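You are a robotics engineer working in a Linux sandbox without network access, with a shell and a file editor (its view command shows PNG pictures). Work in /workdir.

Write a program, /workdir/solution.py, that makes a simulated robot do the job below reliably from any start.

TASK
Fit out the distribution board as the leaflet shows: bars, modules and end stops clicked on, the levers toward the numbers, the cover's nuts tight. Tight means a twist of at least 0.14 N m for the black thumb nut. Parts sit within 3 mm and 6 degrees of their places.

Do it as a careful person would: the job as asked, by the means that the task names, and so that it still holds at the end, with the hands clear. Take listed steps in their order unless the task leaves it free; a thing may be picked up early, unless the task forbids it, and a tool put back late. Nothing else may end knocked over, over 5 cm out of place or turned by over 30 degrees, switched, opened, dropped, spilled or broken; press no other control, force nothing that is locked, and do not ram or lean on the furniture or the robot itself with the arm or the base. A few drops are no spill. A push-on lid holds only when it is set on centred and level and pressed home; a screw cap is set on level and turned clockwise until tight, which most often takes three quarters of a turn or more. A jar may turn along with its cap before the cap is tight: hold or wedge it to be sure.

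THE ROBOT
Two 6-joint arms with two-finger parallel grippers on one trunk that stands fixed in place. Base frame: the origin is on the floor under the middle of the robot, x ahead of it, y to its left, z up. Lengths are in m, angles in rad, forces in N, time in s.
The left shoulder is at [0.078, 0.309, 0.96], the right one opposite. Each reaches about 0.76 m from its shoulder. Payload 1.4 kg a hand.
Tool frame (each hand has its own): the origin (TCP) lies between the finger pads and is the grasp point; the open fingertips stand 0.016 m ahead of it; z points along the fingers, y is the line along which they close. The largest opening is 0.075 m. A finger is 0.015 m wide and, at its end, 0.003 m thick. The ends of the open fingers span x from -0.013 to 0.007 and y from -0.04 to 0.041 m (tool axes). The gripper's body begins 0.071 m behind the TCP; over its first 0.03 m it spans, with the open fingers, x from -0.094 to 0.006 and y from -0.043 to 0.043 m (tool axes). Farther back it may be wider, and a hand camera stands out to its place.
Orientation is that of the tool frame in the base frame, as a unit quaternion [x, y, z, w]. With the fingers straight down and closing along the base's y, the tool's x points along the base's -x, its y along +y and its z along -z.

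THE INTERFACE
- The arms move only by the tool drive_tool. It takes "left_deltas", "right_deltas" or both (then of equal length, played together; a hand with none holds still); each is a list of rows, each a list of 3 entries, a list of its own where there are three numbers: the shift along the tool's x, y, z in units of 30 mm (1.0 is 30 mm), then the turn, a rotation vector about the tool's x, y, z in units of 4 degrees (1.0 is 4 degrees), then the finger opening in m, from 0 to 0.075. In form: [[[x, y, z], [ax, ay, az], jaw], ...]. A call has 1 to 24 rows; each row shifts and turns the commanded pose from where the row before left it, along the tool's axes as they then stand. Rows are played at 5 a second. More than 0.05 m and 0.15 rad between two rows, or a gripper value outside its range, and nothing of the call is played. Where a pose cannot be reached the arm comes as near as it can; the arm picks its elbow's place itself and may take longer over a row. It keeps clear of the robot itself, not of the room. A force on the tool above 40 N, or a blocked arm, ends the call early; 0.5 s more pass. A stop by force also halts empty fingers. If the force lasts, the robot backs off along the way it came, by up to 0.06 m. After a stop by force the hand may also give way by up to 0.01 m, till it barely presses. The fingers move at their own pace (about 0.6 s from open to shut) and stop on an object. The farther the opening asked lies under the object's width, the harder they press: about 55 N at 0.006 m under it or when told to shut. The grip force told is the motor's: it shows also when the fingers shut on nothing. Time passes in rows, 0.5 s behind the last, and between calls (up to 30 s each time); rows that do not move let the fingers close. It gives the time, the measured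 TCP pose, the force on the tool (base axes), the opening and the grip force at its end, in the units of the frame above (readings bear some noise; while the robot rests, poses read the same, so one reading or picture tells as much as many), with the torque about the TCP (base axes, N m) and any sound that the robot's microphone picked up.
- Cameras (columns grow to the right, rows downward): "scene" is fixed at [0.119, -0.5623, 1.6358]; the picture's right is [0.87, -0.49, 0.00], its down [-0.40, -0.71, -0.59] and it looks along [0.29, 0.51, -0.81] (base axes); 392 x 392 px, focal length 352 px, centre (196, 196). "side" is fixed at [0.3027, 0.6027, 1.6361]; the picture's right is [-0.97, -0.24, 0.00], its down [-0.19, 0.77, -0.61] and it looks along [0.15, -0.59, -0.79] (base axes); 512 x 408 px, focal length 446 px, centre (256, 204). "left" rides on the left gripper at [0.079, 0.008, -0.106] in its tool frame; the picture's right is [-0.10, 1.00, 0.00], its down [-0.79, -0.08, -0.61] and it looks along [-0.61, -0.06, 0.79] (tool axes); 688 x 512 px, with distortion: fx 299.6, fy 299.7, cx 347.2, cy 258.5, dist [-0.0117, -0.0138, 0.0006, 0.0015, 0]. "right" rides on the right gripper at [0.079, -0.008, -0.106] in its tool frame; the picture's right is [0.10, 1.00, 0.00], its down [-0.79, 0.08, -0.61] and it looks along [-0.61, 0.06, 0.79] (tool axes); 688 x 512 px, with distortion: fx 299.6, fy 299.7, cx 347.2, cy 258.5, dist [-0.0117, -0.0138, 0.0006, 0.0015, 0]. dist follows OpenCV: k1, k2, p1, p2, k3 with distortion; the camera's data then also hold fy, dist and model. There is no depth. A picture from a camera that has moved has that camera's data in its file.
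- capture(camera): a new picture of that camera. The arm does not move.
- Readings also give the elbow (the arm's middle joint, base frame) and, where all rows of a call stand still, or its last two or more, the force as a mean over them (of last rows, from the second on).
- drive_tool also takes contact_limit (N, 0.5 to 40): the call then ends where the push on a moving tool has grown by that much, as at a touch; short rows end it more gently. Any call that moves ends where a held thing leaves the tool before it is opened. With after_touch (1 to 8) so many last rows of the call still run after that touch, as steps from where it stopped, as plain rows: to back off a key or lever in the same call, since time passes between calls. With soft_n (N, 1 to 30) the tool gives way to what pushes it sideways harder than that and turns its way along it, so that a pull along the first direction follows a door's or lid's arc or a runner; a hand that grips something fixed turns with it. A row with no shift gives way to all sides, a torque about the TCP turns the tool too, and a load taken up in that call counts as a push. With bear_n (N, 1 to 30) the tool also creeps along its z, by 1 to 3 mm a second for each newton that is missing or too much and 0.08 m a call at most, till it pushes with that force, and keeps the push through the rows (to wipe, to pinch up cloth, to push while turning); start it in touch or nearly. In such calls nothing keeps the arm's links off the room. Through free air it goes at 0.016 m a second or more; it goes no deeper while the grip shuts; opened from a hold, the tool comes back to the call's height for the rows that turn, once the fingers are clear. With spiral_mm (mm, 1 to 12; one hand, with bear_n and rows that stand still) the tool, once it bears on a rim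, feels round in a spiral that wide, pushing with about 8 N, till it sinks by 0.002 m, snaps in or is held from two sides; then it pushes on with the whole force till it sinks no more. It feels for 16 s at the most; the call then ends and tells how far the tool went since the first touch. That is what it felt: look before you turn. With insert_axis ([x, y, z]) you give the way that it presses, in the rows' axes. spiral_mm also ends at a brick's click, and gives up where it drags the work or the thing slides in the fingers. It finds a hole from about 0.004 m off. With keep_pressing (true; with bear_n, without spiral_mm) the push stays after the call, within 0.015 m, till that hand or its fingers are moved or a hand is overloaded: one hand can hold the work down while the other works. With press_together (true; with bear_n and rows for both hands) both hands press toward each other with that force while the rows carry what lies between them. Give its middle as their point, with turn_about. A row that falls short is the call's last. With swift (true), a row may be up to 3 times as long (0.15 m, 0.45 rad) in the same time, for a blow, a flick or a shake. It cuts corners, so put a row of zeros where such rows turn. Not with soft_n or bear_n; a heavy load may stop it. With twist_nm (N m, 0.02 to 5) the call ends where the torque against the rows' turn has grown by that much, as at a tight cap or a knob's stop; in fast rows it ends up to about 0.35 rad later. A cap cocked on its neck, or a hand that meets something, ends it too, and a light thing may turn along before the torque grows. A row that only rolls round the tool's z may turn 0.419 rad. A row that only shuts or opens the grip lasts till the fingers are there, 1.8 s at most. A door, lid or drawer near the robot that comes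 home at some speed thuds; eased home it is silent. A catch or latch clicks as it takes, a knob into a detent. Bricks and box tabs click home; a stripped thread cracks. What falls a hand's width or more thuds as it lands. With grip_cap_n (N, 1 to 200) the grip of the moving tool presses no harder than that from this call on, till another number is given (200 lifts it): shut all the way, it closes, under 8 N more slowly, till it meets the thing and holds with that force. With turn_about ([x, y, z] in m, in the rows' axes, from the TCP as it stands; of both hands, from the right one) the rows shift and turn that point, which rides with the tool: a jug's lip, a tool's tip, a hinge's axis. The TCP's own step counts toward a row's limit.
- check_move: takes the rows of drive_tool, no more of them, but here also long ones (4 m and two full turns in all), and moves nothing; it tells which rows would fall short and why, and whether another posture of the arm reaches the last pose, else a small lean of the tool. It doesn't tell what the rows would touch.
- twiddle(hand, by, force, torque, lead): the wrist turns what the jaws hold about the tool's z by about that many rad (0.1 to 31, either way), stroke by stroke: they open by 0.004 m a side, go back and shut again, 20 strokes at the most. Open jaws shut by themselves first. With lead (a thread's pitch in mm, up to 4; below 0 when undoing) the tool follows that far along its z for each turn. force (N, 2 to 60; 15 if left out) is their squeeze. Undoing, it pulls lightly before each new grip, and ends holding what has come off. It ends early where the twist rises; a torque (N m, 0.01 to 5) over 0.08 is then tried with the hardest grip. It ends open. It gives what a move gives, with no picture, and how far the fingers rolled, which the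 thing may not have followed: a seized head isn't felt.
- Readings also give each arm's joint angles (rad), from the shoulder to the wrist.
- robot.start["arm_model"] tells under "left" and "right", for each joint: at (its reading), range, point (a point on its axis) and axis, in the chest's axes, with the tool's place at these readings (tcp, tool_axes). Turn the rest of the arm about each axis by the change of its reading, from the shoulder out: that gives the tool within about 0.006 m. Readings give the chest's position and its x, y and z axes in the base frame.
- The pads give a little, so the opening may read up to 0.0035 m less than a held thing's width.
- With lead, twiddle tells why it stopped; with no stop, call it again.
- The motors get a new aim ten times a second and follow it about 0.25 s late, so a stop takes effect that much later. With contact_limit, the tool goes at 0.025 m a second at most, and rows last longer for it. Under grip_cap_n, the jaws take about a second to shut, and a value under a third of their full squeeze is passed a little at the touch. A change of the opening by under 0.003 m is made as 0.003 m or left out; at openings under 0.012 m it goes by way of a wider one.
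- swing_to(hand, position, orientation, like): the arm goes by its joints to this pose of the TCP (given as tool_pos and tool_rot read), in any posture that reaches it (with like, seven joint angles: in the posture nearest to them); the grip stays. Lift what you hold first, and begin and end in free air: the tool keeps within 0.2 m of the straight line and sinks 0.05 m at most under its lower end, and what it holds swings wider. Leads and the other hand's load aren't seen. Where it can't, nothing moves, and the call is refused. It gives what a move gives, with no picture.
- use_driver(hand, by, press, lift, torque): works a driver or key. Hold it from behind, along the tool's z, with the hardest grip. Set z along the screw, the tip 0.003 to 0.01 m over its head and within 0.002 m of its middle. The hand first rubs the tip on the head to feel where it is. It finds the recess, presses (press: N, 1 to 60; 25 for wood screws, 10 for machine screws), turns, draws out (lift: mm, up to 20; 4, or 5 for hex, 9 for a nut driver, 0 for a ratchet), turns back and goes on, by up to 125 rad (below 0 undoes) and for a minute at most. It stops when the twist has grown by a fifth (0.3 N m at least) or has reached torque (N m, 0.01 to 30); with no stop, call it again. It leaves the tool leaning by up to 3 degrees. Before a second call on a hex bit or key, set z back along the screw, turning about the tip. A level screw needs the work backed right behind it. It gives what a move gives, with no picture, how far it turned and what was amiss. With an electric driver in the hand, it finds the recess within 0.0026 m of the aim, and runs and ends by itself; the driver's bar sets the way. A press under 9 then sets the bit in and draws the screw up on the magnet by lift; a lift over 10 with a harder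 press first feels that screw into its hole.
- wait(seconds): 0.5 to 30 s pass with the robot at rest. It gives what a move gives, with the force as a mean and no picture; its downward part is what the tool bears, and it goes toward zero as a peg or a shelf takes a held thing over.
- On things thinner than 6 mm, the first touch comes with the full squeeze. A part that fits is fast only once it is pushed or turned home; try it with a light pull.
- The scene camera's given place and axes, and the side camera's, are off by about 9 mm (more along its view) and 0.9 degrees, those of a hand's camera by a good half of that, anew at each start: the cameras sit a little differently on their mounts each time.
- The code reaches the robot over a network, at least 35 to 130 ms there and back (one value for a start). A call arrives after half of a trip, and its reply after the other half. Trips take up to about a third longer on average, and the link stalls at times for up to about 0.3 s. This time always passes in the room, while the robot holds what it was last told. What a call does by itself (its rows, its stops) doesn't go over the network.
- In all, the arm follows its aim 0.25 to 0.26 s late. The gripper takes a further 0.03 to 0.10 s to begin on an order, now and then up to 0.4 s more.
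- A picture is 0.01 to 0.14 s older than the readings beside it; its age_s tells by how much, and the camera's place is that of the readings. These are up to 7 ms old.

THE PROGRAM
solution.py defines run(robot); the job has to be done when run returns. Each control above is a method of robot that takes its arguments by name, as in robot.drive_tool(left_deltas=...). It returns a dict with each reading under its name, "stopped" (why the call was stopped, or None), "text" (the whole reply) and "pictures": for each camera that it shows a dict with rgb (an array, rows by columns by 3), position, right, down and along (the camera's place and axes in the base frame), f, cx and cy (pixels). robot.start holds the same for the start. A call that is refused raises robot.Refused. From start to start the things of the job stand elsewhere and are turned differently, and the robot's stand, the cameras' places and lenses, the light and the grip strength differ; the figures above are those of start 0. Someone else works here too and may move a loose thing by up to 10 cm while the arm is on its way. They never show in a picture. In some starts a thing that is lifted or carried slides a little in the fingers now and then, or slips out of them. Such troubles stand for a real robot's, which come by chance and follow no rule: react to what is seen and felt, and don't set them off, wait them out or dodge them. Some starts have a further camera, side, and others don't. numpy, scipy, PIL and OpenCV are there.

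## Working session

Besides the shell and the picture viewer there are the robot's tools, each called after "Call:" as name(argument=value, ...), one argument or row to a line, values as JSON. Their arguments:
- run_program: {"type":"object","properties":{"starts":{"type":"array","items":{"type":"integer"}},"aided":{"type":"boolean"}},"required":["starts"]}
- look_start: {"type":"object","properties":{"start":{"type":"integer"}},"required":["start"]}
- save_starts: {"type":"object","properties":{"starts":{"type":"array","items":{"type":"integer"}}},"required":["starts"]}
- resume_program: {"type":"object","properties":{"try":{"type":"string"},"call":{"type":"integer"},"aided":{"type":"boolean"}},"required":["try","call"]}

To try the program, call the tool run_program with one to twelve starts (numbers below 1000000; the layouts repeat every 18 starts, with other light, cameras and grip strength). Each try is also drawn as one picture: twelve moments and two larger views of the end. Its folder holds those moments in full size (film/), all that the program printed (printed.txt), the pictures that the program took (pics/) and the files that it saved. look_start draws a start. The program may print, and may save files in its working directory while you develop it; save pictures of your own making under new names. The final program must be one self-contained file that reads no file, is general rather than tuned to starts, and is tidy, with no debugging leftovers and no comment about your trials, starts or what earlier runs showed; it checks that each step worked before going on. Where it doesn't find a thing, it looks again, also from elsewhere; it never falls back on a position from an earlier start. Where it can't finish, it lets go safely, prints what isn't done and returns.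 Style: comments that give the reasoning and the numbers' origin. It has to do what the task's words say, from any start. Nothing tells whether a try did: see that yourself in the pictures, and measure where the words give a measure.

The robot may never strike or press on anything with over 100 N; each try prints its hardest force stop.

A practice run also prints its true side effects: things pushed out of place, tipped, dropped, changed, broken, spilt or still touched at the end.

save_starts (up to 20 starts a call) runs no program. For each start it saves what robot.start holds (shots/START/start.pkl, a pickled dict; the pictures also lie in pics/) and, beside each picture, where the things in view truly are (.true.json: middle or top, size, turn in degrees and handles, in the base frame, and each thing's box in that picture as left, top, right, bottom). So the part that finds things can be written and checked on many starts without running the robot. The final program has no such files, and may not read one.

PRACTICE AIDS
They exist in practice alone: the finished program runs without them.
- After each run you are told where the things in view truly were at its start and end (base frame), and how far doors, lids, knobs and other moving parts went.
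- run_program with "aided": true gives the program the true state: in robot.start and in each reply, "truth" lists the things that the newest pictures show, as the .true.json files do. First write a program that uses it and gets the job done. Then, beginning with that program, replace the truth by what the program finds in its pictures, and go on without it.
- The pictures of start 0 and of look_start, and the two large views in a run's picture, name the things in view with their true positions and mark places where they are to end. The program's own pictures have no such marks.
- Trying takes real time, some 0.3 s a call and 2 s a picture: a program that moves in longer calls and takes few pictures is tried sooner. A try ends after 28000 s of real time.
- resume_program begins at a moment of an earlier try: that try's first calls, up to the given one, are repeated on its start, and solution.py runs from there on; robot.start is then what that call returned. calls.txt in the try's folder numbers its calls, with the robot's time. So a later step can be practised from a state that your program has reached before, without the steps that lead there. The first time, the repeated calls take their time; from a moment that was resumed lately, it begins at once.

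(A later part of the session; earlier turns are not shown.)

View /workdir/tmp/m0.png

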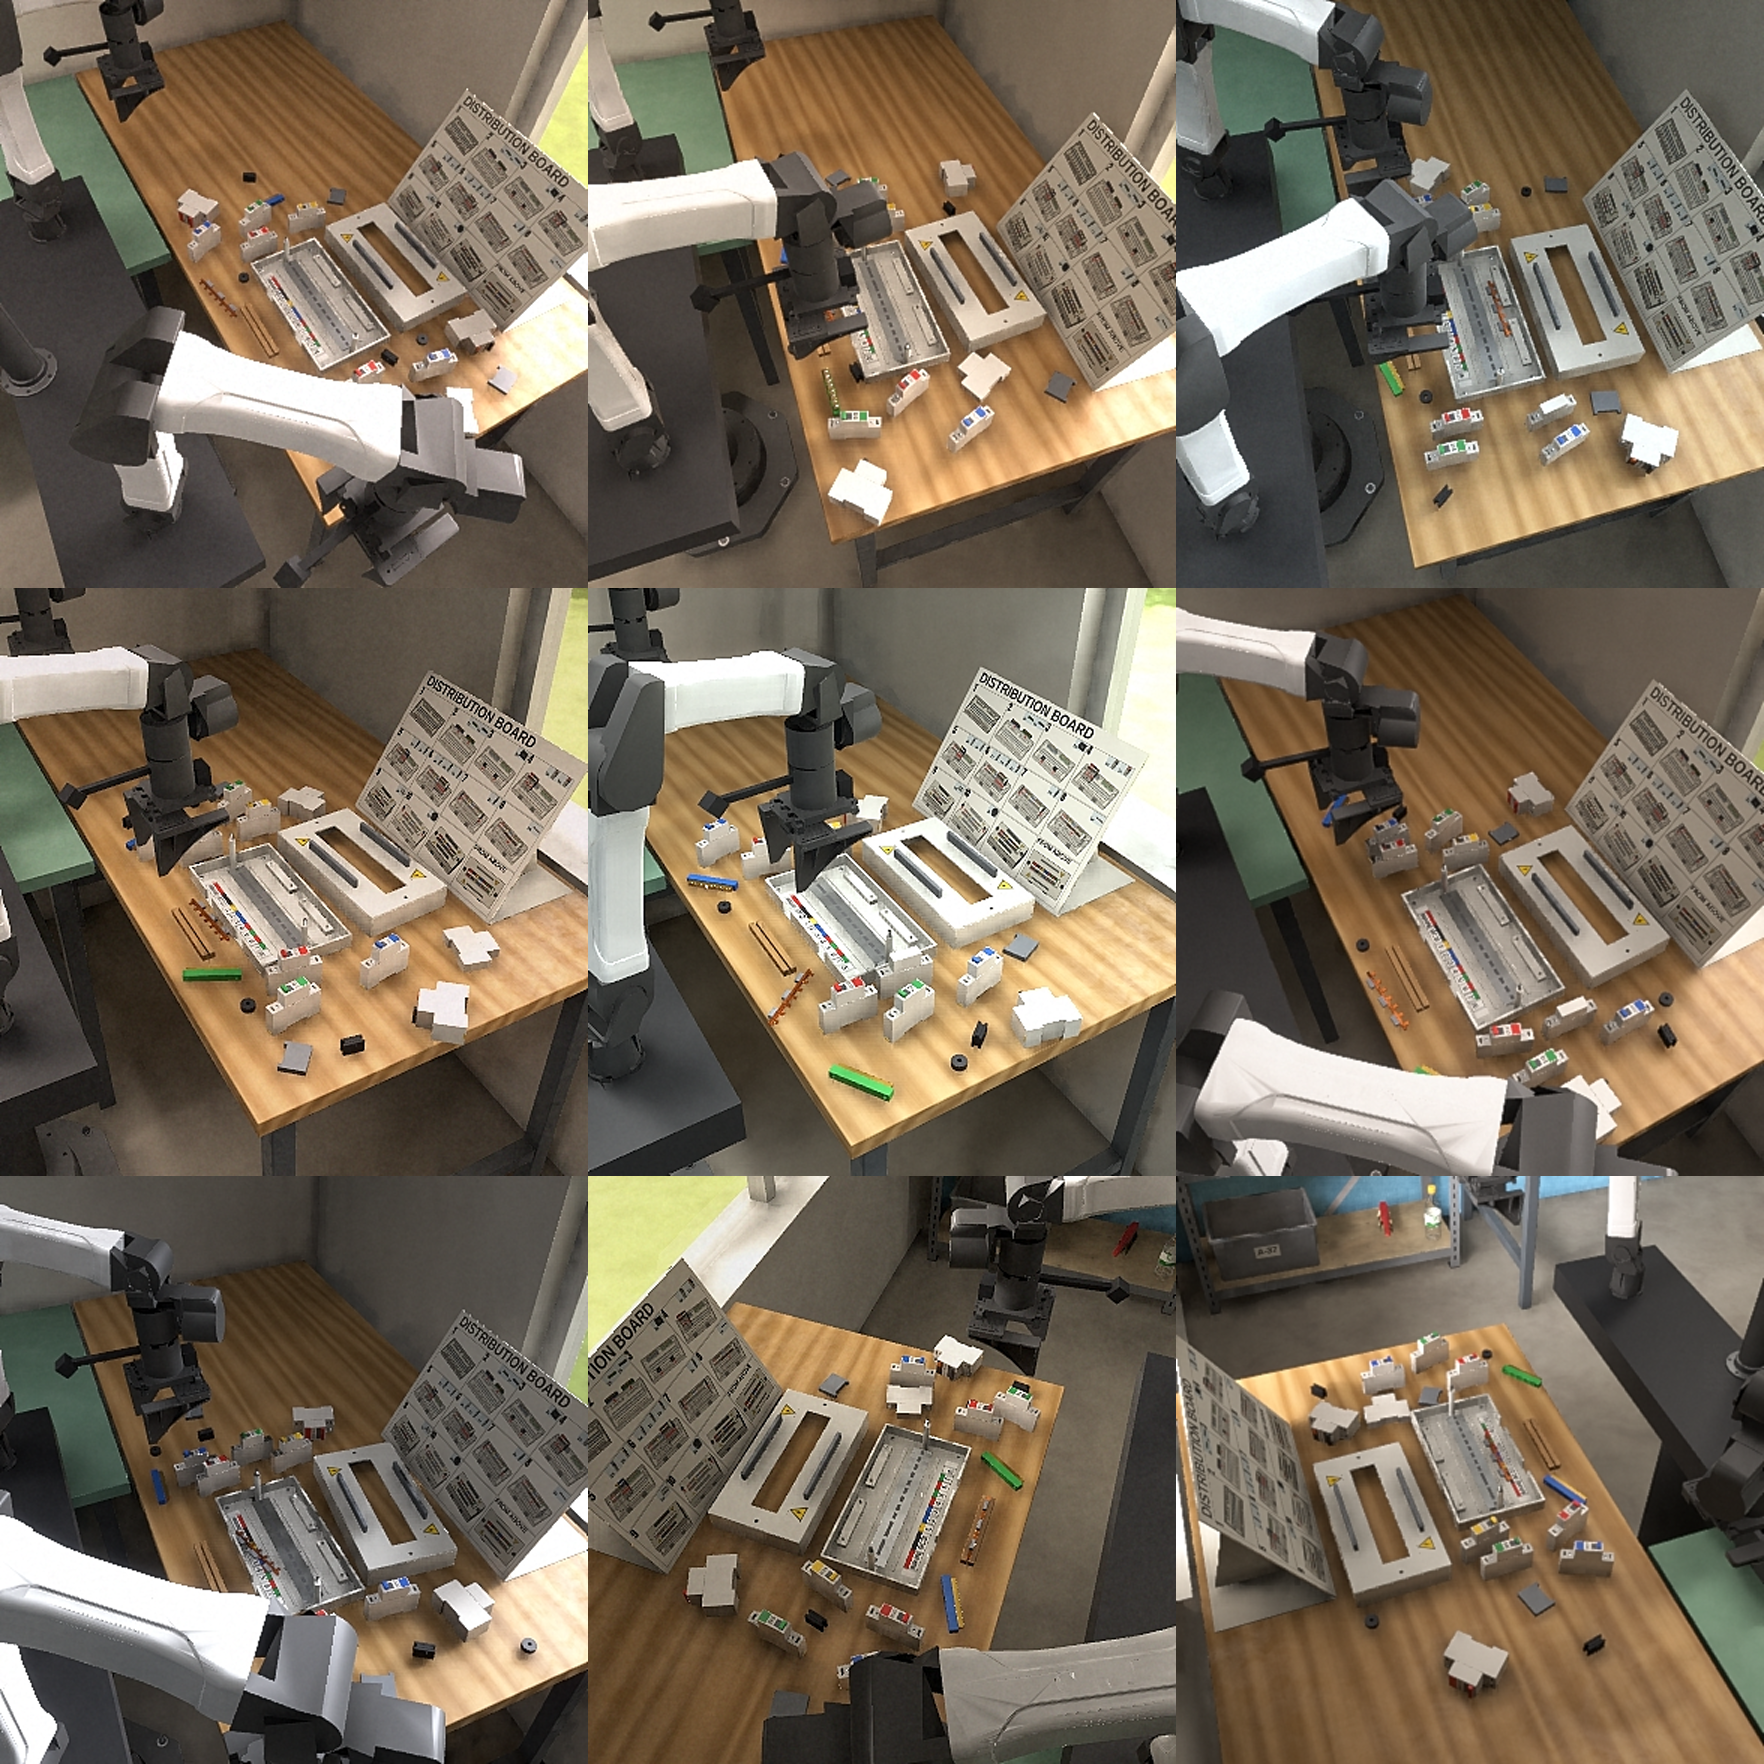

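View /workdir/tmp/m1.png

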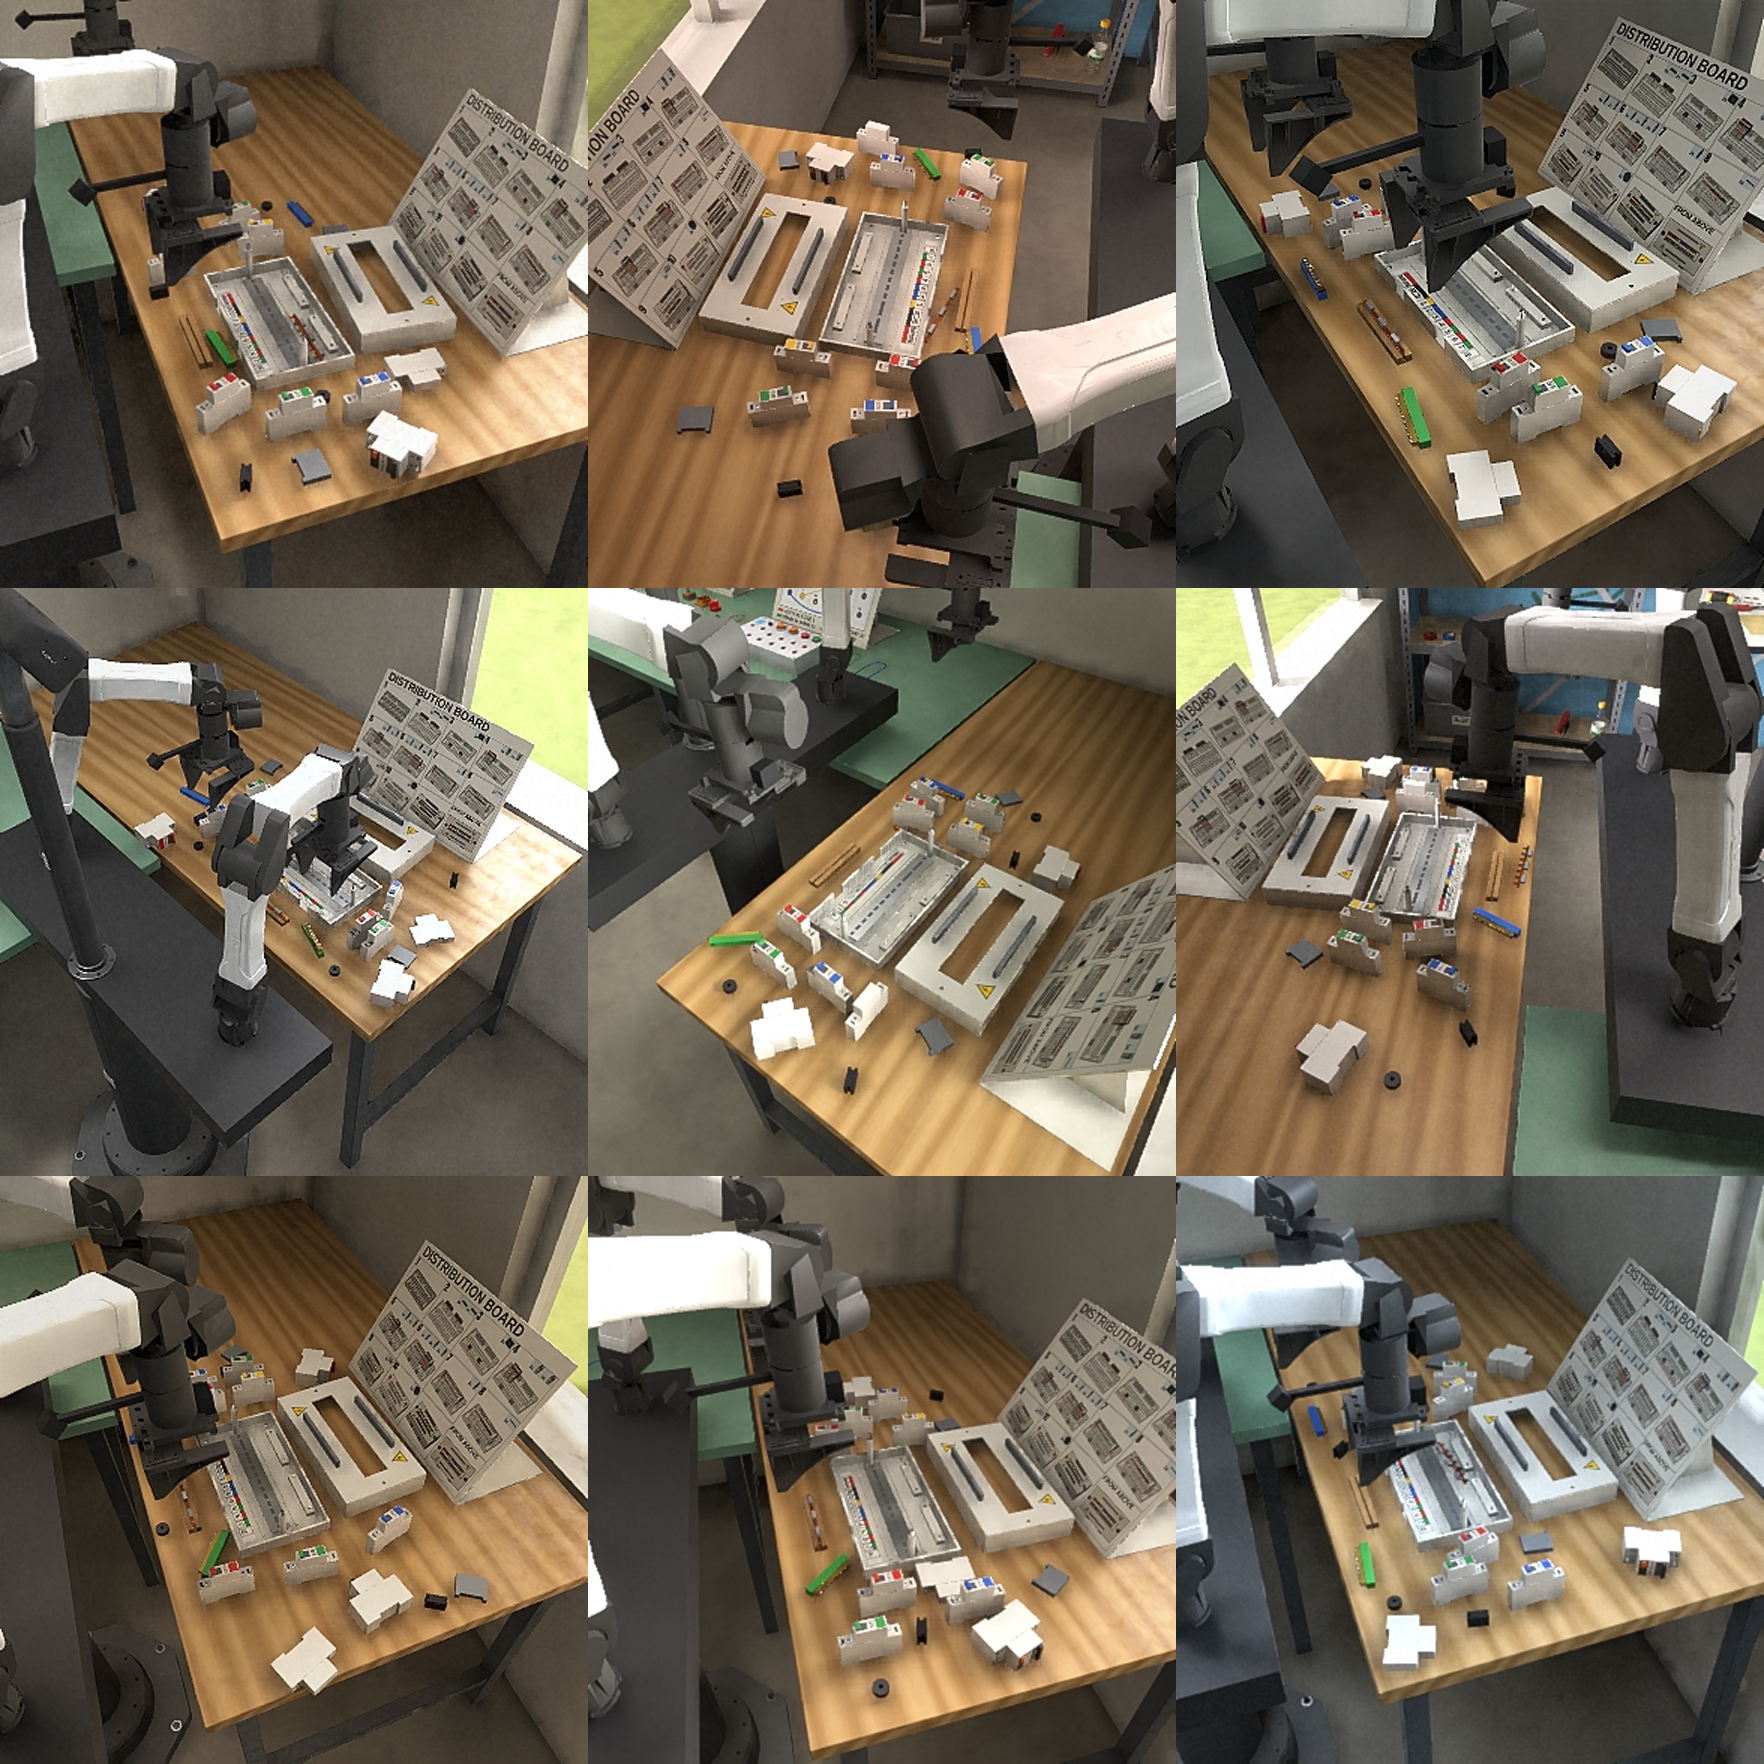

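```bash
cd /workdir; cat > lst2.py <<'E'
import json,glob,sys,collections
allp=collections.defaultdict(list)
for s in range(18):
    seen={}
    for f in sorted(glob.glob(f'shots/{s}/pics/*.true.json')):
        for t in json.load(open(f))['things']:
            seen[(t['name'],tuple(t.get('centre',t.get('top',[]))))]=t
    print(s,len(seen),len(glob.glob(f'shots/{s}/pics/*.png')),end=' | ')
    for k,t in sorted(seen.items()):
        allp[t['name']].append((s,*t['centre'],t['yaw'],t['tilt']))
print()
for n,v in allp.items():
    print(n)
    if 'band' in n:
        import numpy as np
        a=np.array(v); print('  range',a.min(0),a.max(0)); continue
    print('   ','; '.join('%d: %.2f %.2f %.3f y%d t%d'%x for x in v))
E
python3 lst2.py
```

```text
0 16 4 | 1 16 4 | 2 16 4 | 3 16 4 | 4 16 4 | 5 16 4 | 6 16 4 | 7 16 4 | 8 16 4 | 9 16 4 | 10 16 4 | 11 16 4 | 12 16 4 | 13 16 4 | 14 16 4 | 15 16 4 | 16 16 4 | 17 16 4 | 
black cable entry
    0: 0.53 0.37 0.751 y145 t0; 0: 0.54 -0.22 0.751 y108 t0; 1: 0.40 -0.21 0.751 y-79 t0; 1: 0.71 0.12 0.751 y103 t0; 2: 0.35 -0.33 0.751 y-145 t0; 2: 0.37 0.37 0.751 y3 t0; 3: 0.42 0.22 0.751 y25 t0; 3: 0.50 -0.47 0.751 y170 t0; 4: 0.46 0.16 0.751 y-124 t0; 4: 0.52 -0.41 0.751 y37 t0; 5: 0.49 0.31 0.751 y-152 t0; 5: 0.67 -0.32 0.751 y83 t0; 6: 0.45 0.36 0.751 y-178 t0; 6: 0.60 -0.26 0.751 y146 t0; 7: 0.36 -0.37 0.751 y172 t0; 7: 0.53 0.20 0.751 y167 t0; 8: 0.44 0.39 0.751 y-167 t0; 8: 0.72 -0.32 0.751 y-52 t0; 9: 0.32 0.10 0.751 y-179 t0; 9: 0.34 -0.35 0.751 y68 t0; 10: 0.39 -0.41 0.751 y16 t0; 10: 0.54 0.34 0.751 y-157 t0; 11: 0.48 -0.36 0.751 y86 t0; 11: 0.70 0.19 0.751 y124 t0; 12: 0.42 0.27 0.751 y177 t0; 12: 0.71 -0.27 0.751 y-149 t0; 13: 0.63 0.18 0.751 y105 t0; 13: 0.65 -0.36 0.751 y116 t0; 14: 0.35 0.31 0.751 y126 t0; 14: 0.54 -0.37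 0.751 y-76 t0; 15: 0.52 0.33 0.751 y-3 t0; 15: 0.66 -0.33 0.751 y147 t0; 16: 0.46 -0.25 0.751 y-107 t0; 16: 0.70 0.34 0.751 y-38 t0; 17: 0.34 0.10 0.751 y-138 t0; 17: 0.45 -0.35 0.751 y168 t0
black thumb nut
    0: 0.38 0.09 0.747 y96 t0; 1: 0.39 0.24 0.747 y45 t0; 2: 0.67 0.24 0.747 y4 t0; 3: 0.56 0.23 0.747 y-139 t0; 4: 0.32 0.04 0.747 y170 t0; 5: 0.31 0.05 0.747 y23 t0; 6: 0.34 0.35 0.747 y158 t0; 7: 0.35 0.23 0.747 y37 t0; 8: 0.75 0.23 0.747 y170 t0; 9: 0.60 0.32 0.747 y115 t0; 10: 0.30 0.15 0.747 y-84 t0; 11: 0.49 0.34 0.747 y-53 t0; 12: 0.36 0.20 0.747 y12 t0; 13: 0.61 0.32 0.747 y-135 t0; 14: 0.44 0.40 0.747 y118 t0; 15: 0.39 0.32 0.747 y81 t0; 16: 0.36 0.33 0.747 y121 t0; 17: 0.33 0.33 0.747 y-117 t0
blue band breaker
  range [   0.       0.343   -0.379    0.778 -114.       0.   ] [ 17.      0.647   0.298   0.778 -58.      0.   ]
board cover
    0: 0.68 -0.04 0.771 y-90 t0; 1: 0.67 -0.08 0.771 y-86 t0; 2: 0.67 -0.04 0.771 y-91 t0; 3: 0.72 -0.13 0.771 y-86 t0; 4: 0.68 -0.09 0.771 y-90 t0; 5: 0.68 -0.05 0.771 y-88 t0; 6: 0.68 0.02 0.771 y83 t0; 7: 0.68 -0.04 0.771 y-90 t0; 8: 0.69 0.05 0.771 y91 t0; 9: 0.68 -0.03 0.771 y-96 t0; 10: 0.68 -0.03 0.771 y-92 t0; 11: 0.67 -0.04 0.771 y-89 t0; 12: 0.67 -0.03 0.771 y-86 t0; 13: 0.68 -0.04 0.771 y-90 t0; 14: 0.67 -0.05 0.771 y-88 t0; 15: 0.67 0.03 0.771 y-86 t0; 16: 0.69 0.01 0.771 y-90 t0; 17: 0.68 -0.03 0.771 y-89 t0
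copper busbar
    0: 0.31 0.07 0.743 y101 t90; 1: 0.38 -0.06 0.743 y-85 t90; 2: 0.53 -0.02 0.748 y-90 t76; 3: 0.44 -0.12 0.743 y-85 t90; 4: 0.33 -0.20 0.743 y-145 t90; 5: 0.30 -0.06 0.743 y97 t90; 6: 0.43 0.02 0.748 y-75 t92; 7: 0.35 -0.04 0.755 y-90 t0; 8: 0.44 -0.03 0.748 y90 t74; 9: 0.52 -0.10 0.750 y-90 t104; 10: 0.39 0.00 0.750 y74 t2; 11: 0.35 -0.04 0.755 y-90 t0; 12: 0.35 -0.04 0.755 y-90 t0; 13: 0.44 0.12 0.743 y-180 t90; 14: 0.30 -0.08 0.743 y-95 t90; 15: 0.35 0.01 0.755 y-90 t0; 16: 0.35 0.01 0.755 y-90 t0; 17: 0.52 0.01 0.749 y-85 t77
green band breaker
  range [   0.       0.353   -0.384    0.778 -118.       0.   ] [ 17.      0.615   0.28    0.778 -63.      0.   ]
grey end stop
    0: 0.69 0.21 0.745 y-42 t90; 1: 0.50 0.30 0.745 y114 t90; 2: 0.74 0.24 0.745 y-106 t90; 3: 0.63 0.25 0.745 y103 t90; 4: 0.57 0.29 0.745 y70 t90; 5: 0.65 0.17 0.745 y-81 t90; 6: 0.45 0.46 0.745 y-9 t90; 7: 0.51 0.33 0.745 y-78 t90; 8: 0.49 0.28 0.745 y16 t90; 9: 0.69 0.18 0.745 y-100 t90; 10: 0.71 0.27 0.745 y-76 t90; 11: 0.42 0.36 0.745 y1 t90; 12: 0.68 0.31 0.745 y100 t90; 13: 0.53 0.35 0.745 y-33 t90; 14: 0.64 0.20 0.745 y-122 t90; 15: 0.56 0.39 0.745 y114 t90; 16: 0.68 0.22 0.745 y99 t90; 17: 0.60 0.35 0.745 y-31 t90
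plain blank module
    0: 0.58 -0.37 0.749 y35 t90; 1: 0.60 -0.28 0.749 y4 t90; 2: 0.55 -0.25 0.775 y-80 t0; 3: 0.78 -0.39 0.749 y-127 t90; 4: 0.48 -0.27 0.775 y-97 t0; 5: 0.54 -0.24 0.775 y-93 t0; 6: 0.32 -0.12 0.749 y-159 t90; 7: 0.55 -0.26 0.749 y0 t90; 8: 0.60 -0.22 0.749 y152 t90; 9: 0.65 -0.24 0.749 y152 t90; 10: 0.58 -0.38 0.775 y-101 t0; 11: 0.33 -0.33 0.749 y-134 t90; 12: 0.56 -0.33 0.749 y-52 t90; 13: 0.60 -0.26 0.775 y1 t0; 14: 0.55 -0.23 0.775 y-92 t0; 15: 0.44 -0.34 0.749 y177 t90; 16: 0.53 -0.18 0.749 y153 t90; 17: 0.34 -0.36 0.749 y-132 t90
red band breaker
  range [   0.       0.345   -0.323    0.778 -111.       0.   ] [ 17.      0.496   0.216   0.778 -64.      0.   ]
wide black leakage breaker
    0: 0.71 -0.26 0.758 y-85 t90; 1: 0.35 -0.41 0.758 y59 t90; 2: 0.69 -0.34 0.758 y-114 t90; 3: 0.64 -0.48 0.758 y-76 t90; 4: 0.61 -0.43 0.758 y107 t90; 5: 0.50 -0.36 0.758 y15 t90; 6: 0.70 -0.23 0.758 y17 t90; 7: 0.50 -0.39 0.758 y-100 t90; 8: 0.72 -0.21 0.758 y60 t90; 9: 0.54 -0.38 0.758 y-133 t90; 10: 0.67 -0.30 0.758 y89 t90; 11: 0.61 -0.35 0.758 y119 t90; 12: 0.39 -0.38 0.758 y-51 t90; 13: 0.51 -0.36 0.758 y155 t90; 14: 0.66 -0.35 0.758 y0 t90; 15: 0.57 -0.28 0.758 y112 t90; 16: 0.57 -0.30 0.758 y-60 t90; 17: 0.74 -0.32 0.758 y-104 t90
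wide red main switch
    0: 0.36 0.32 0.758 y-139 t90; 1: 0.77 0.20 0.758 y4 t90; 2: 0.47 0.33 0.758 y146 t90; 3: 0.75 0.10 0.758 y38 t90; 4: 0.67 0.17 0.758 y149 t90; 5: 0.73 0.23 0.758 y-168 t90; 6: 0.67 0.29 0.758 y-98 t90; 7: 0.70 0.21 0.758 y36 t90; 8: 0.63 0.36 0.758 y56 t90; 9: 0.40 0.39 0.758 y157 t90; 10: 0.41 0.32 0.758 y-144 t90; 11: 0.33 0.30 0.758 y-175 t90; 12: 0.31 0.29 0.758 y-9 t90; 13: 0.71 0.19 0.758 y18 t90; 14: 0.54 0.37 0.758 y-7 t90; 15: 0.70 0.25 0.758 y-23 t90; 16: 0.52 0.39 0.758 y-176 t90; 17: 0.75 0.28 0.758 y58 t90
yellow band breaker
  range [ 0.00e+00  5.31e-01  7.30e-02  7.78e-01 -1.08e+02  0.00e+00] [ 17.      0.626   0.221   0.778 -72.      0.   ]
```

```bash
cd /workdir; mkdir -p dev; cat > dev/base0.py <<'E'
import numpy as np, pickle, os, sys, time
from scipy.spatial.transform import Rotation as Rot
DOWN=np.array([[-1.,0,0],[0,1,0],[0,0,-1]])
def rz(a): return Rot.from_euler('z',a,degrees=True).as_matrix()
def ry(a): return Rot.from_euler('y',a,degrees=True).as_matrix()
def rx(a): return Rot.from_euler('x',a,degrees=True).as_matrix()
class Arm:
    def __init__(s,robot,h):
        s.robot=robot; s.h=h; s.read(robot.start); s.cp=s.p.copy(); s.cR=s.R.copy(); s.jaw=0.075
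    def read(s,r):
        s.r=r; s.p=np.array(r[s.h+'_tool_pos']); s.R=Rot.from_quat(r[s.h+'_tool_rot']).as_matrix(); s.q=np.array(r[s.h+'_joint angles']); s.f=np.array(r[s.h+'_contact_force']); s.w=r[s.h+'_gripper_width']
    def go(s,p,R,jaw=None,step=0.03,astep=0.12,hold=0,frm='cmd',**kw):
        if jaw is not None: s.jaw=jaw
        p=np.array(p,float)
        p0,R0=(s.cp,s.cR) if frm=='cmd' else (s.p,s.R)
        rv=Rot.from_matrix(R0.T@R).as_rotvec()
        n=int(max(1,np.ceil(np.linalg.norm(p-p0)/step),np.ceil(np.linalg.norm(rv)/astep)))
        rows=[];Rk=R0
        for i in range(n):
            rows.append([(Rk.T@(p-p0)/n/0.03).tolist(),(np.degrees(rv)/n/4).tolist(),s.jaw])
            Rk=Rk@Rot.from_rotvec(rv/n).as_matrix()
        rows+=[[[0,0,0],[0,0,0],s.jaw]]*hold
        for i in range(0,len(rows),24):
            r=s.robot.drive_tool(**{s.h+'_deltas':rows[i:i+24]},**kw); s.read(r)
            if r['stopped']: print('STOP',r['stopped']); break
        s.cp=p; s.cR=R
        print(s.h,'t %.1f'%r['time_s'],'err mm',np.round((s.p-p)*1e3,1),'deg',np.round(np.degrees(Rot.from_matrix(s.R@R.T).as_rotvec()),1),'q',s.q,'f',s.f)
        return r
E
cat dev/base0.py > solution.py; cat >> solution.py <<'E'
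def run(robot):
    print(os.getcwd(), os.listdir('.'), os.path.exists('/workdir/dev'), os.cpu_count(), sys.version)
    print([m for m in dir(robot) if not m.startswith('_')])
    print(robot.start.keys())
    print(robot.start.get('truth'))
    R=Arm(robot,'right'); L=Arm(robot,'left')
    r=R.go([0.45,-0.15,1.02],DOWN)
    print(r['text']); print(r.keys())
    r=R.go([0.45,-0.15,1.02],DOWN)
    r=R.go([0.45,-0.15,1.02],DOWN)
    r=robot.capture(camera='right'); print(r['text']); print(r.keys())
    for p,t in [([0.6,-0.12,1.02],60),([0.70,-0.14,0.99],65),([0.70,-0.04,0.99],65),([0.70,0.04,0.99],65),([0.69,0.04,0.93],60),([0.69,-0.05,0.93],60),([0.69,-0.14,0.93],60),([0.66,-0.14,0.88],55),([0.66,-0.05,0.88],55),([0.66,0.04,0.88],55)]:
        R.go(p,ry(-t)@DOWN,hold=2)
        robot.capture(camera='right')
    robot.capture(camera='side')
E
```

```text
(no output)
```

Call:
run_program(
  starts=[0],
  aided=true,
)

```text
start 0: the program ran to its end; ended at 24 s after 25 calls; force stops 0; side effects: none; picture: runs/003_start0/film.png
truly, at the start (base frame, m): black cable entry middle [0.532, 0.367, 0.751], turned 145.0 degrees; black cable entry middle [0.541, -0.219, 0.751], turned 108.0 degrees; copper busbar middle [0.313, 0.073, 0.743], turned 101.0 degrees; board cover middle [0.676, -0.035, 0.771], turned -90.0 degrees; wide red main switch middle [0.365, 0.316, 0.758], turned -139.0 degrees; wide black leakage breaker middle [0.715, -0.26, 0.758], turned -85.0 degrees; yellow band breaker middle [0.575, 0.161, 0.778], turned -102.0 degrees; blue band breaker middle [0.343, 0.208, 0.778], turned -68.0 degrees; blue band breaker middle [0.594, -0.281, 0.778], turned -103.0 degrees; red band breaker middle [0.461, -0.242, 0.778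], turned -87.0 degrees; green band breaker middle [0.472, 0.216, 0.778], turned -72.0 degrees; red band breaker middle [0.443, 0.141, 0.778], turned -90.0 degrees; green band breaker middle [0.424, -0.332, 0.778], turned -103.0 degrees; plain blank module middle [0.581, -0.366, 0.749], turned 35.0 degrees; grey end stop middle [0.691, 0.212, 0.745], turned -42.0 degrees; black thumb nut middle [0.381, 0.091, 0.747], turned 96.0 degrees
truly, at the end (base frame, m): black cable entry middle [0.532, 0.367, 0.751], turned 145.0 degrees; black cable entry middle [0.541, -0.219, 0.751], turned 108.0 degrees; copper busbar middle [0.313, 0.073, 0.743], turned 101.0 degrees; board cover middle [0.676, -0.035, 0.771], turned -90.0 degrees; wide red main switch middle [0.365, 0.316, 0.758], turned -139.0 degrees; wide black leakage breaker middle [0.715, -0.26, 0.758], turned -85.0 degrees; yellow band breaker middle [0.575, 0.161, 0.778], turned -102.0 degrees; blue band breaker middle [0.343, 0.208, 0.778], turned -68.0 degrees; blue band breaker middle [0.594, -0.281, 0.778], turned -103.0 degrees; red band breaker middle [0.461, -0.242, 0.778], turned -87.0 degrees; green band breaker middle [0.472, 0.216, 0.778], turned -72.0 degrees; red band breaker middle [0.443, 0.141, 0.778], turned -90.0 degrees; green band breaker middle [0.424, -0.332, 0.778], turned -103.0 degrees; plain blank module middle [0.581, -0.366, 0.749], turned 35.0 degrees; grey end stop middle [0.691, 0.212, 0.745], turned -42.0 degrees; black thumb nut middle [0.381, 0.091, 0.747], turned 96.0 degrees
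 1.182, 1.525, 1.574, 0.14]
right_elbow: [0.1869, -0.2821, 1.201]
right hand out of reach, approached as far as the arm can: row 11 (row 11: joint 4 at its end (1 is at the shoulder); short by 0.03 m and 0.0 rad)
right joints allow a turn about the tool's z of: [1.92, -2.269]
chest position: [-0.0, 0.0001, 0.96]
chest axes: [[1.0, 0.0, 0.0], [0.0, 1.0, 0.0], [0.0, 0.0, 1.0]]
dict_keys(['stopped', 'text', 'time_s', 'left_tool_pos', 'left_tool_rot', 'left_contact_force', 'left_ft_torque', 'left_gripper_width', 'left_grip_force', 'left_joint angles', 'left_elbow', 'right_tool_pos', 'right_tool_rot', 'right_contact_force', 'right_ft_torque', 'right_gripper_width', 'right_grip_force', 'right_joint angles', 'right_elbow', 'right hand out of reach, approached as far as the arm can', "right joints allow a turn about the tool's z of", 'chest position', 'chest axes', 'truth', 'pictures'])
right t 3.6 err mm [-59.5 -96.8  -8.6] deg [-0.1 -0.7  0.3] q [0.143 0.424 0.    1.182 1.525 1.574 0.14 ] f [-5.6 -1.6 -3.9]
right t 4.5 err mm [-59.5 -96.7  -8.6] deg [-0.1 -0.7  0.3] q [0.143 0.424 0.    1.182 1.525 1.574 0.14 ] f [-5.6 -0.9 -3. ]
taken
dict_keys(['stopped', 'text', 'taken', 'truth', 'pictures'])
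right t 7.5 err mm [-60.2 -97.3 -16.9] deg [0.3 0.9 0. ] q [0.225 0.152 0.    1.881 0.089 1.761 0.122] f [5.6 0.4 0.7]
right t 9.4 err mm [-68.1 -95.1  -7. ] deg [-0.1  0.3 -0.3] q [ 0.148  0.457  0.     1.639 -0.08   1.714  0.066] f [-6.5  0.  -0.7]
right t 11.4 err mm [-63.1 -98.5  -6.6] deg [-0.2 -0.6  0.3] q [ 0.349  0.559  0.     1.491 -0.031  1.881  0.143] f [-5.8 -2.7 -1.7]
right t 13.2 err mm [-62.2 -97.2  -6.7] deg [-0.1 -0.5  0.4] q [0.497 0.703 0.    1.248 0.096 2.014 0.216] f [-7.4 -3.  -0.8]
right t 14.9 err mm [-58.1 -99.1  -1.8] deg [-0.5 -0.9 -0.3] q [0.496 0.764 0.    1.299 0.075 2.007 0.255] f [ 0.1 -0.7  1.6]
right t 16.7 err mm [-63.3 -97.  -19.8] deg [-0.4  1.  -0.6] q [ 0.335  0.642  0.     1.567 -0.07   1.871  0.178] f [ 7.   2.4 -0.9]
right t 18.6 err mm [-60.8 -95.9 -17.7] deg [-0.3  1.4 -0.7] q [ 0.147  0.574  0.     1.674 -0.122  1.709  0.079] f [ 6.2  1.6 -1.2]
right t 20.2 err mm [-59.3 -98.1 -12. ] deg [-0.5  0.2 -0.1] q [ 0.147  0.576  0.     1.817 -0.201  1.698  0.08 ] f [4. 1. 0.]
right t 22.2 err mm [-59.4 -99.5  -6.8] deg [ 0.1 -0.8  0.5] q [ 0.335  0.628  0.     1.712 -0.147  1.84   0.192] f [-4.7 -2.4  0.7]
right t 23.9 err mm [ -59.2 -100.6   -4.1] deg [ 0.4 -0.8  0.5] q [0.506 0.752 0.    1.477 0.    1.974 0.302] f [-5.8 -4.1  0.8]
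```

```bash
cd /workdir; ls runs/003_start0 runs/003_start0/pics | head -80; head -c 1500 runs/003_start0/printed.txt; echo; grep -v truth runs/003_start0/printed.txt | sed -n 5,32p | cut -c1-300; head -8 runs/003_start0/calls.txt | cut -c1-300
```

```text
runs/003_start0:
calls.txt
film
film.png
pics
printed.txt
solution.py

runs/003_start0/pics:
000_left.json
000_left.png
000_right.json
000_right.png
000_scene.json
000_scene.png
000_side.json
000_side.png
004_right.json
004_right.png
007_right.json
007_right.png
009_right.json
009_right.png
011_right.json
011_right.png
014_right.json
014_right.png
016_right.json
016_right.png
018_right.json
018_right.png
021_right.json
021_right.png
023_right.json
023_right.png
025_right.json
025_right.png
028_right.json
028_right.png
029_side.json
029_side.png
/workdir/runs/003_start0 ['.link', 'solution.py', 'printed.txt', 'pics'] True 2 3.13.15 (main, Aug  5 2026, 12:25:43) [GCC 15.3.0]
['Refused', 'start']
dict_keys(['stopped', 'text', 'time_s', 'left_tool_pos', 'left_tool_rot', 'left_contact_force', 'left_ft_torque', 'left_gripper_width', 'left_grip_force', 'left_joint angles', 'left_elbow', 'right_tool_pos', 'right_tool_rot', 'right_contact_force', 'right_ft_torque', 'right_gripper_width', 'right_grip_force', 'right_joint angles', 'right_elbow', 'chest position', 'chest axes', 'truth', 'pictures', 'arm_model'])
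[{'name': 'black cable entry', 'centre': [0.532, 0.367, 0.751], 'size': [0.032, 0.014, 0.022], 'yaw': 145.0, 'tilt': 0, 'foot_top_z': [0.74, 0.762]}, {'name': 'black cable entry', 'centre': [0.541, -0.219, 0.751], 'size': [0.032, 0.014, 0.022], 'yaw': 108.0, 'tilt': 0, 'foot_top_z': [0.74, 0.762]}, {'name': 'copper busbar', 'centre': [0.313, 0.073, 0.743], 'size': [0.124, 0.006, 0.02], 'yaw': 101.0, 'tilt': 90, 'foot_top_z': [0.74, 0.746]}, {'name': 'board cover', 'centre': [0.676, -0.035, 0.771], 'size': [0.292, 0.16, 0.061], 'yaw': -90.0, 'tilt': 0, 'foot_top_z': [0.74, 0.801]}, {'name': 'wide red main switch', 'centre': [0.365, 0.316, 0.758], 'size': [0.036, 0.085, 0.076], 'yaw': -139.0, 'tilt': 90, 'foot_top_z': [0.74, 0.776]}, {'name': 'wide black leakage breaker', 'centre': [0.715, -0.26, 0.758], 'size': [0.036, 0.085, 0.076], 'yaw': -85.0, 'tilt': 90, 'foot_top_z': [0.74, 0.776]}, {'name': 'yellow band breaker', 
time_s: 2.8
left_tool_pos: [0.2794, 0.4421, 0.9881]
left_tool_rot: [-0.003, 1.0, 0.003, -0.003]
left_contact_force: [0.5, -1.2, -0.5]
left_ft_torque: [0.0, 0.03, -0.02]
left_gripper_width: 0.0749
left_grip_force: 0.1
left_joint angles: [-0.49, 0.105, 0.0, 1.684, 1.354, 1.58, -0.485]
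left_elbow: [0.1018, 0.3232, 1.2229]
right_tool_pos: [0.3904, -0.2468, 1.0114]
right_tool_rot: [-0.003, 1.0, -0.001, 0.006]
right_contact_force: [-5.9, -1.3, -3.5]
right_ft_torque: [0.03, -0.1, 0.02]
right_gripper_width: 0.0749
right_grip_force: 0.1
right_joint angles: [0.143, 0.424, 0.0, 1.182, 1.525, 1.574, 0.14]
right_elbow: [0.1869, -0.2821, 1.201]
right hand out of reach, approached as far as the arm can: row 11 (row 11: joint 4 at its end (1 is at the shoulder); short by 0.03 m and 0.0 rad)
right joints allow a turn about the tool's z of: [1.92, -2.269]
chest position: [-0.0, 0.0001, 0.96]
chest axes: [[1.0, 0.0, 0.0], [0.0, 1.0, 0.0], [0.0, 0.0, 1.0]]
right t 3.6 err mm [-59.5 -96.8  -8.6] deg [-0.1 -0.7  0.3] q [0.143 0.424 0.    1.182 1.525 1.574 0.14 ] f [-5.6 -1.6 -3.9]
right t 4.5 err mm [-59.5 -96.7  -8.6] deg [-0.1 -0.7  0.3] q [0.143 0.424 0.    1.182 1.525 1.574 0.14 ] f [-5.6 -0.9 -3. ]
taken
right t 7.5 err mm [-60.2 -97.3 -16.9] deg [0.3 0.9 0. ] q [0.225 0.152 0.    1.881 0.089 1.761 0.122] f [5.6 0.4 0.7]
right t 9.4 err mm [-68.1 -95.1  -7. ] deg [-0.1  0.3 -0.3] q [ 0.148  0.457  0.     1.639 -0.08   1.714  0.066] f [-6.5  0.  -0.7]
right t 11.4 err mm [-63.1 -98.5  -6.6] deg [-0.2 -0.6  0.3] q [ 0.349  0.559  0.     1.491 -0.031  1.881  0.143] f [-5.8 -2.7 -1.7]
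right t 13.2 err mm [-62.2 -97.2  -6.7] deg [-0.1 -0.5  0.4] q [0.497 0.703 0.    1.248 0.096 2.014 0.216] f [-7.4 -3.  -0.8]
1 2.8 s drive_tool
2 3.6 s drive_tool
3 4.5 s drive_tool
4 4.6 s capture
5 7.5 s drive_tool
6 7.6 s capture
7 9.4 s drive_tool
8 9.6 s capture
```

```bash
cd /workdir; python3 -c "
import cv2,numpy as np
ims=[cv2.imread(f'runs/003_start0/pics/{k:03d}_right.png')[::-1,::-1] for k in (4,11,14,16,25,28)]
cv2.imwrite('tmp/a.png',np.vstack([np.hstack(ims[2*i:2*i+2]) for i in range(3)]))
"
```

```text
(no output)
```

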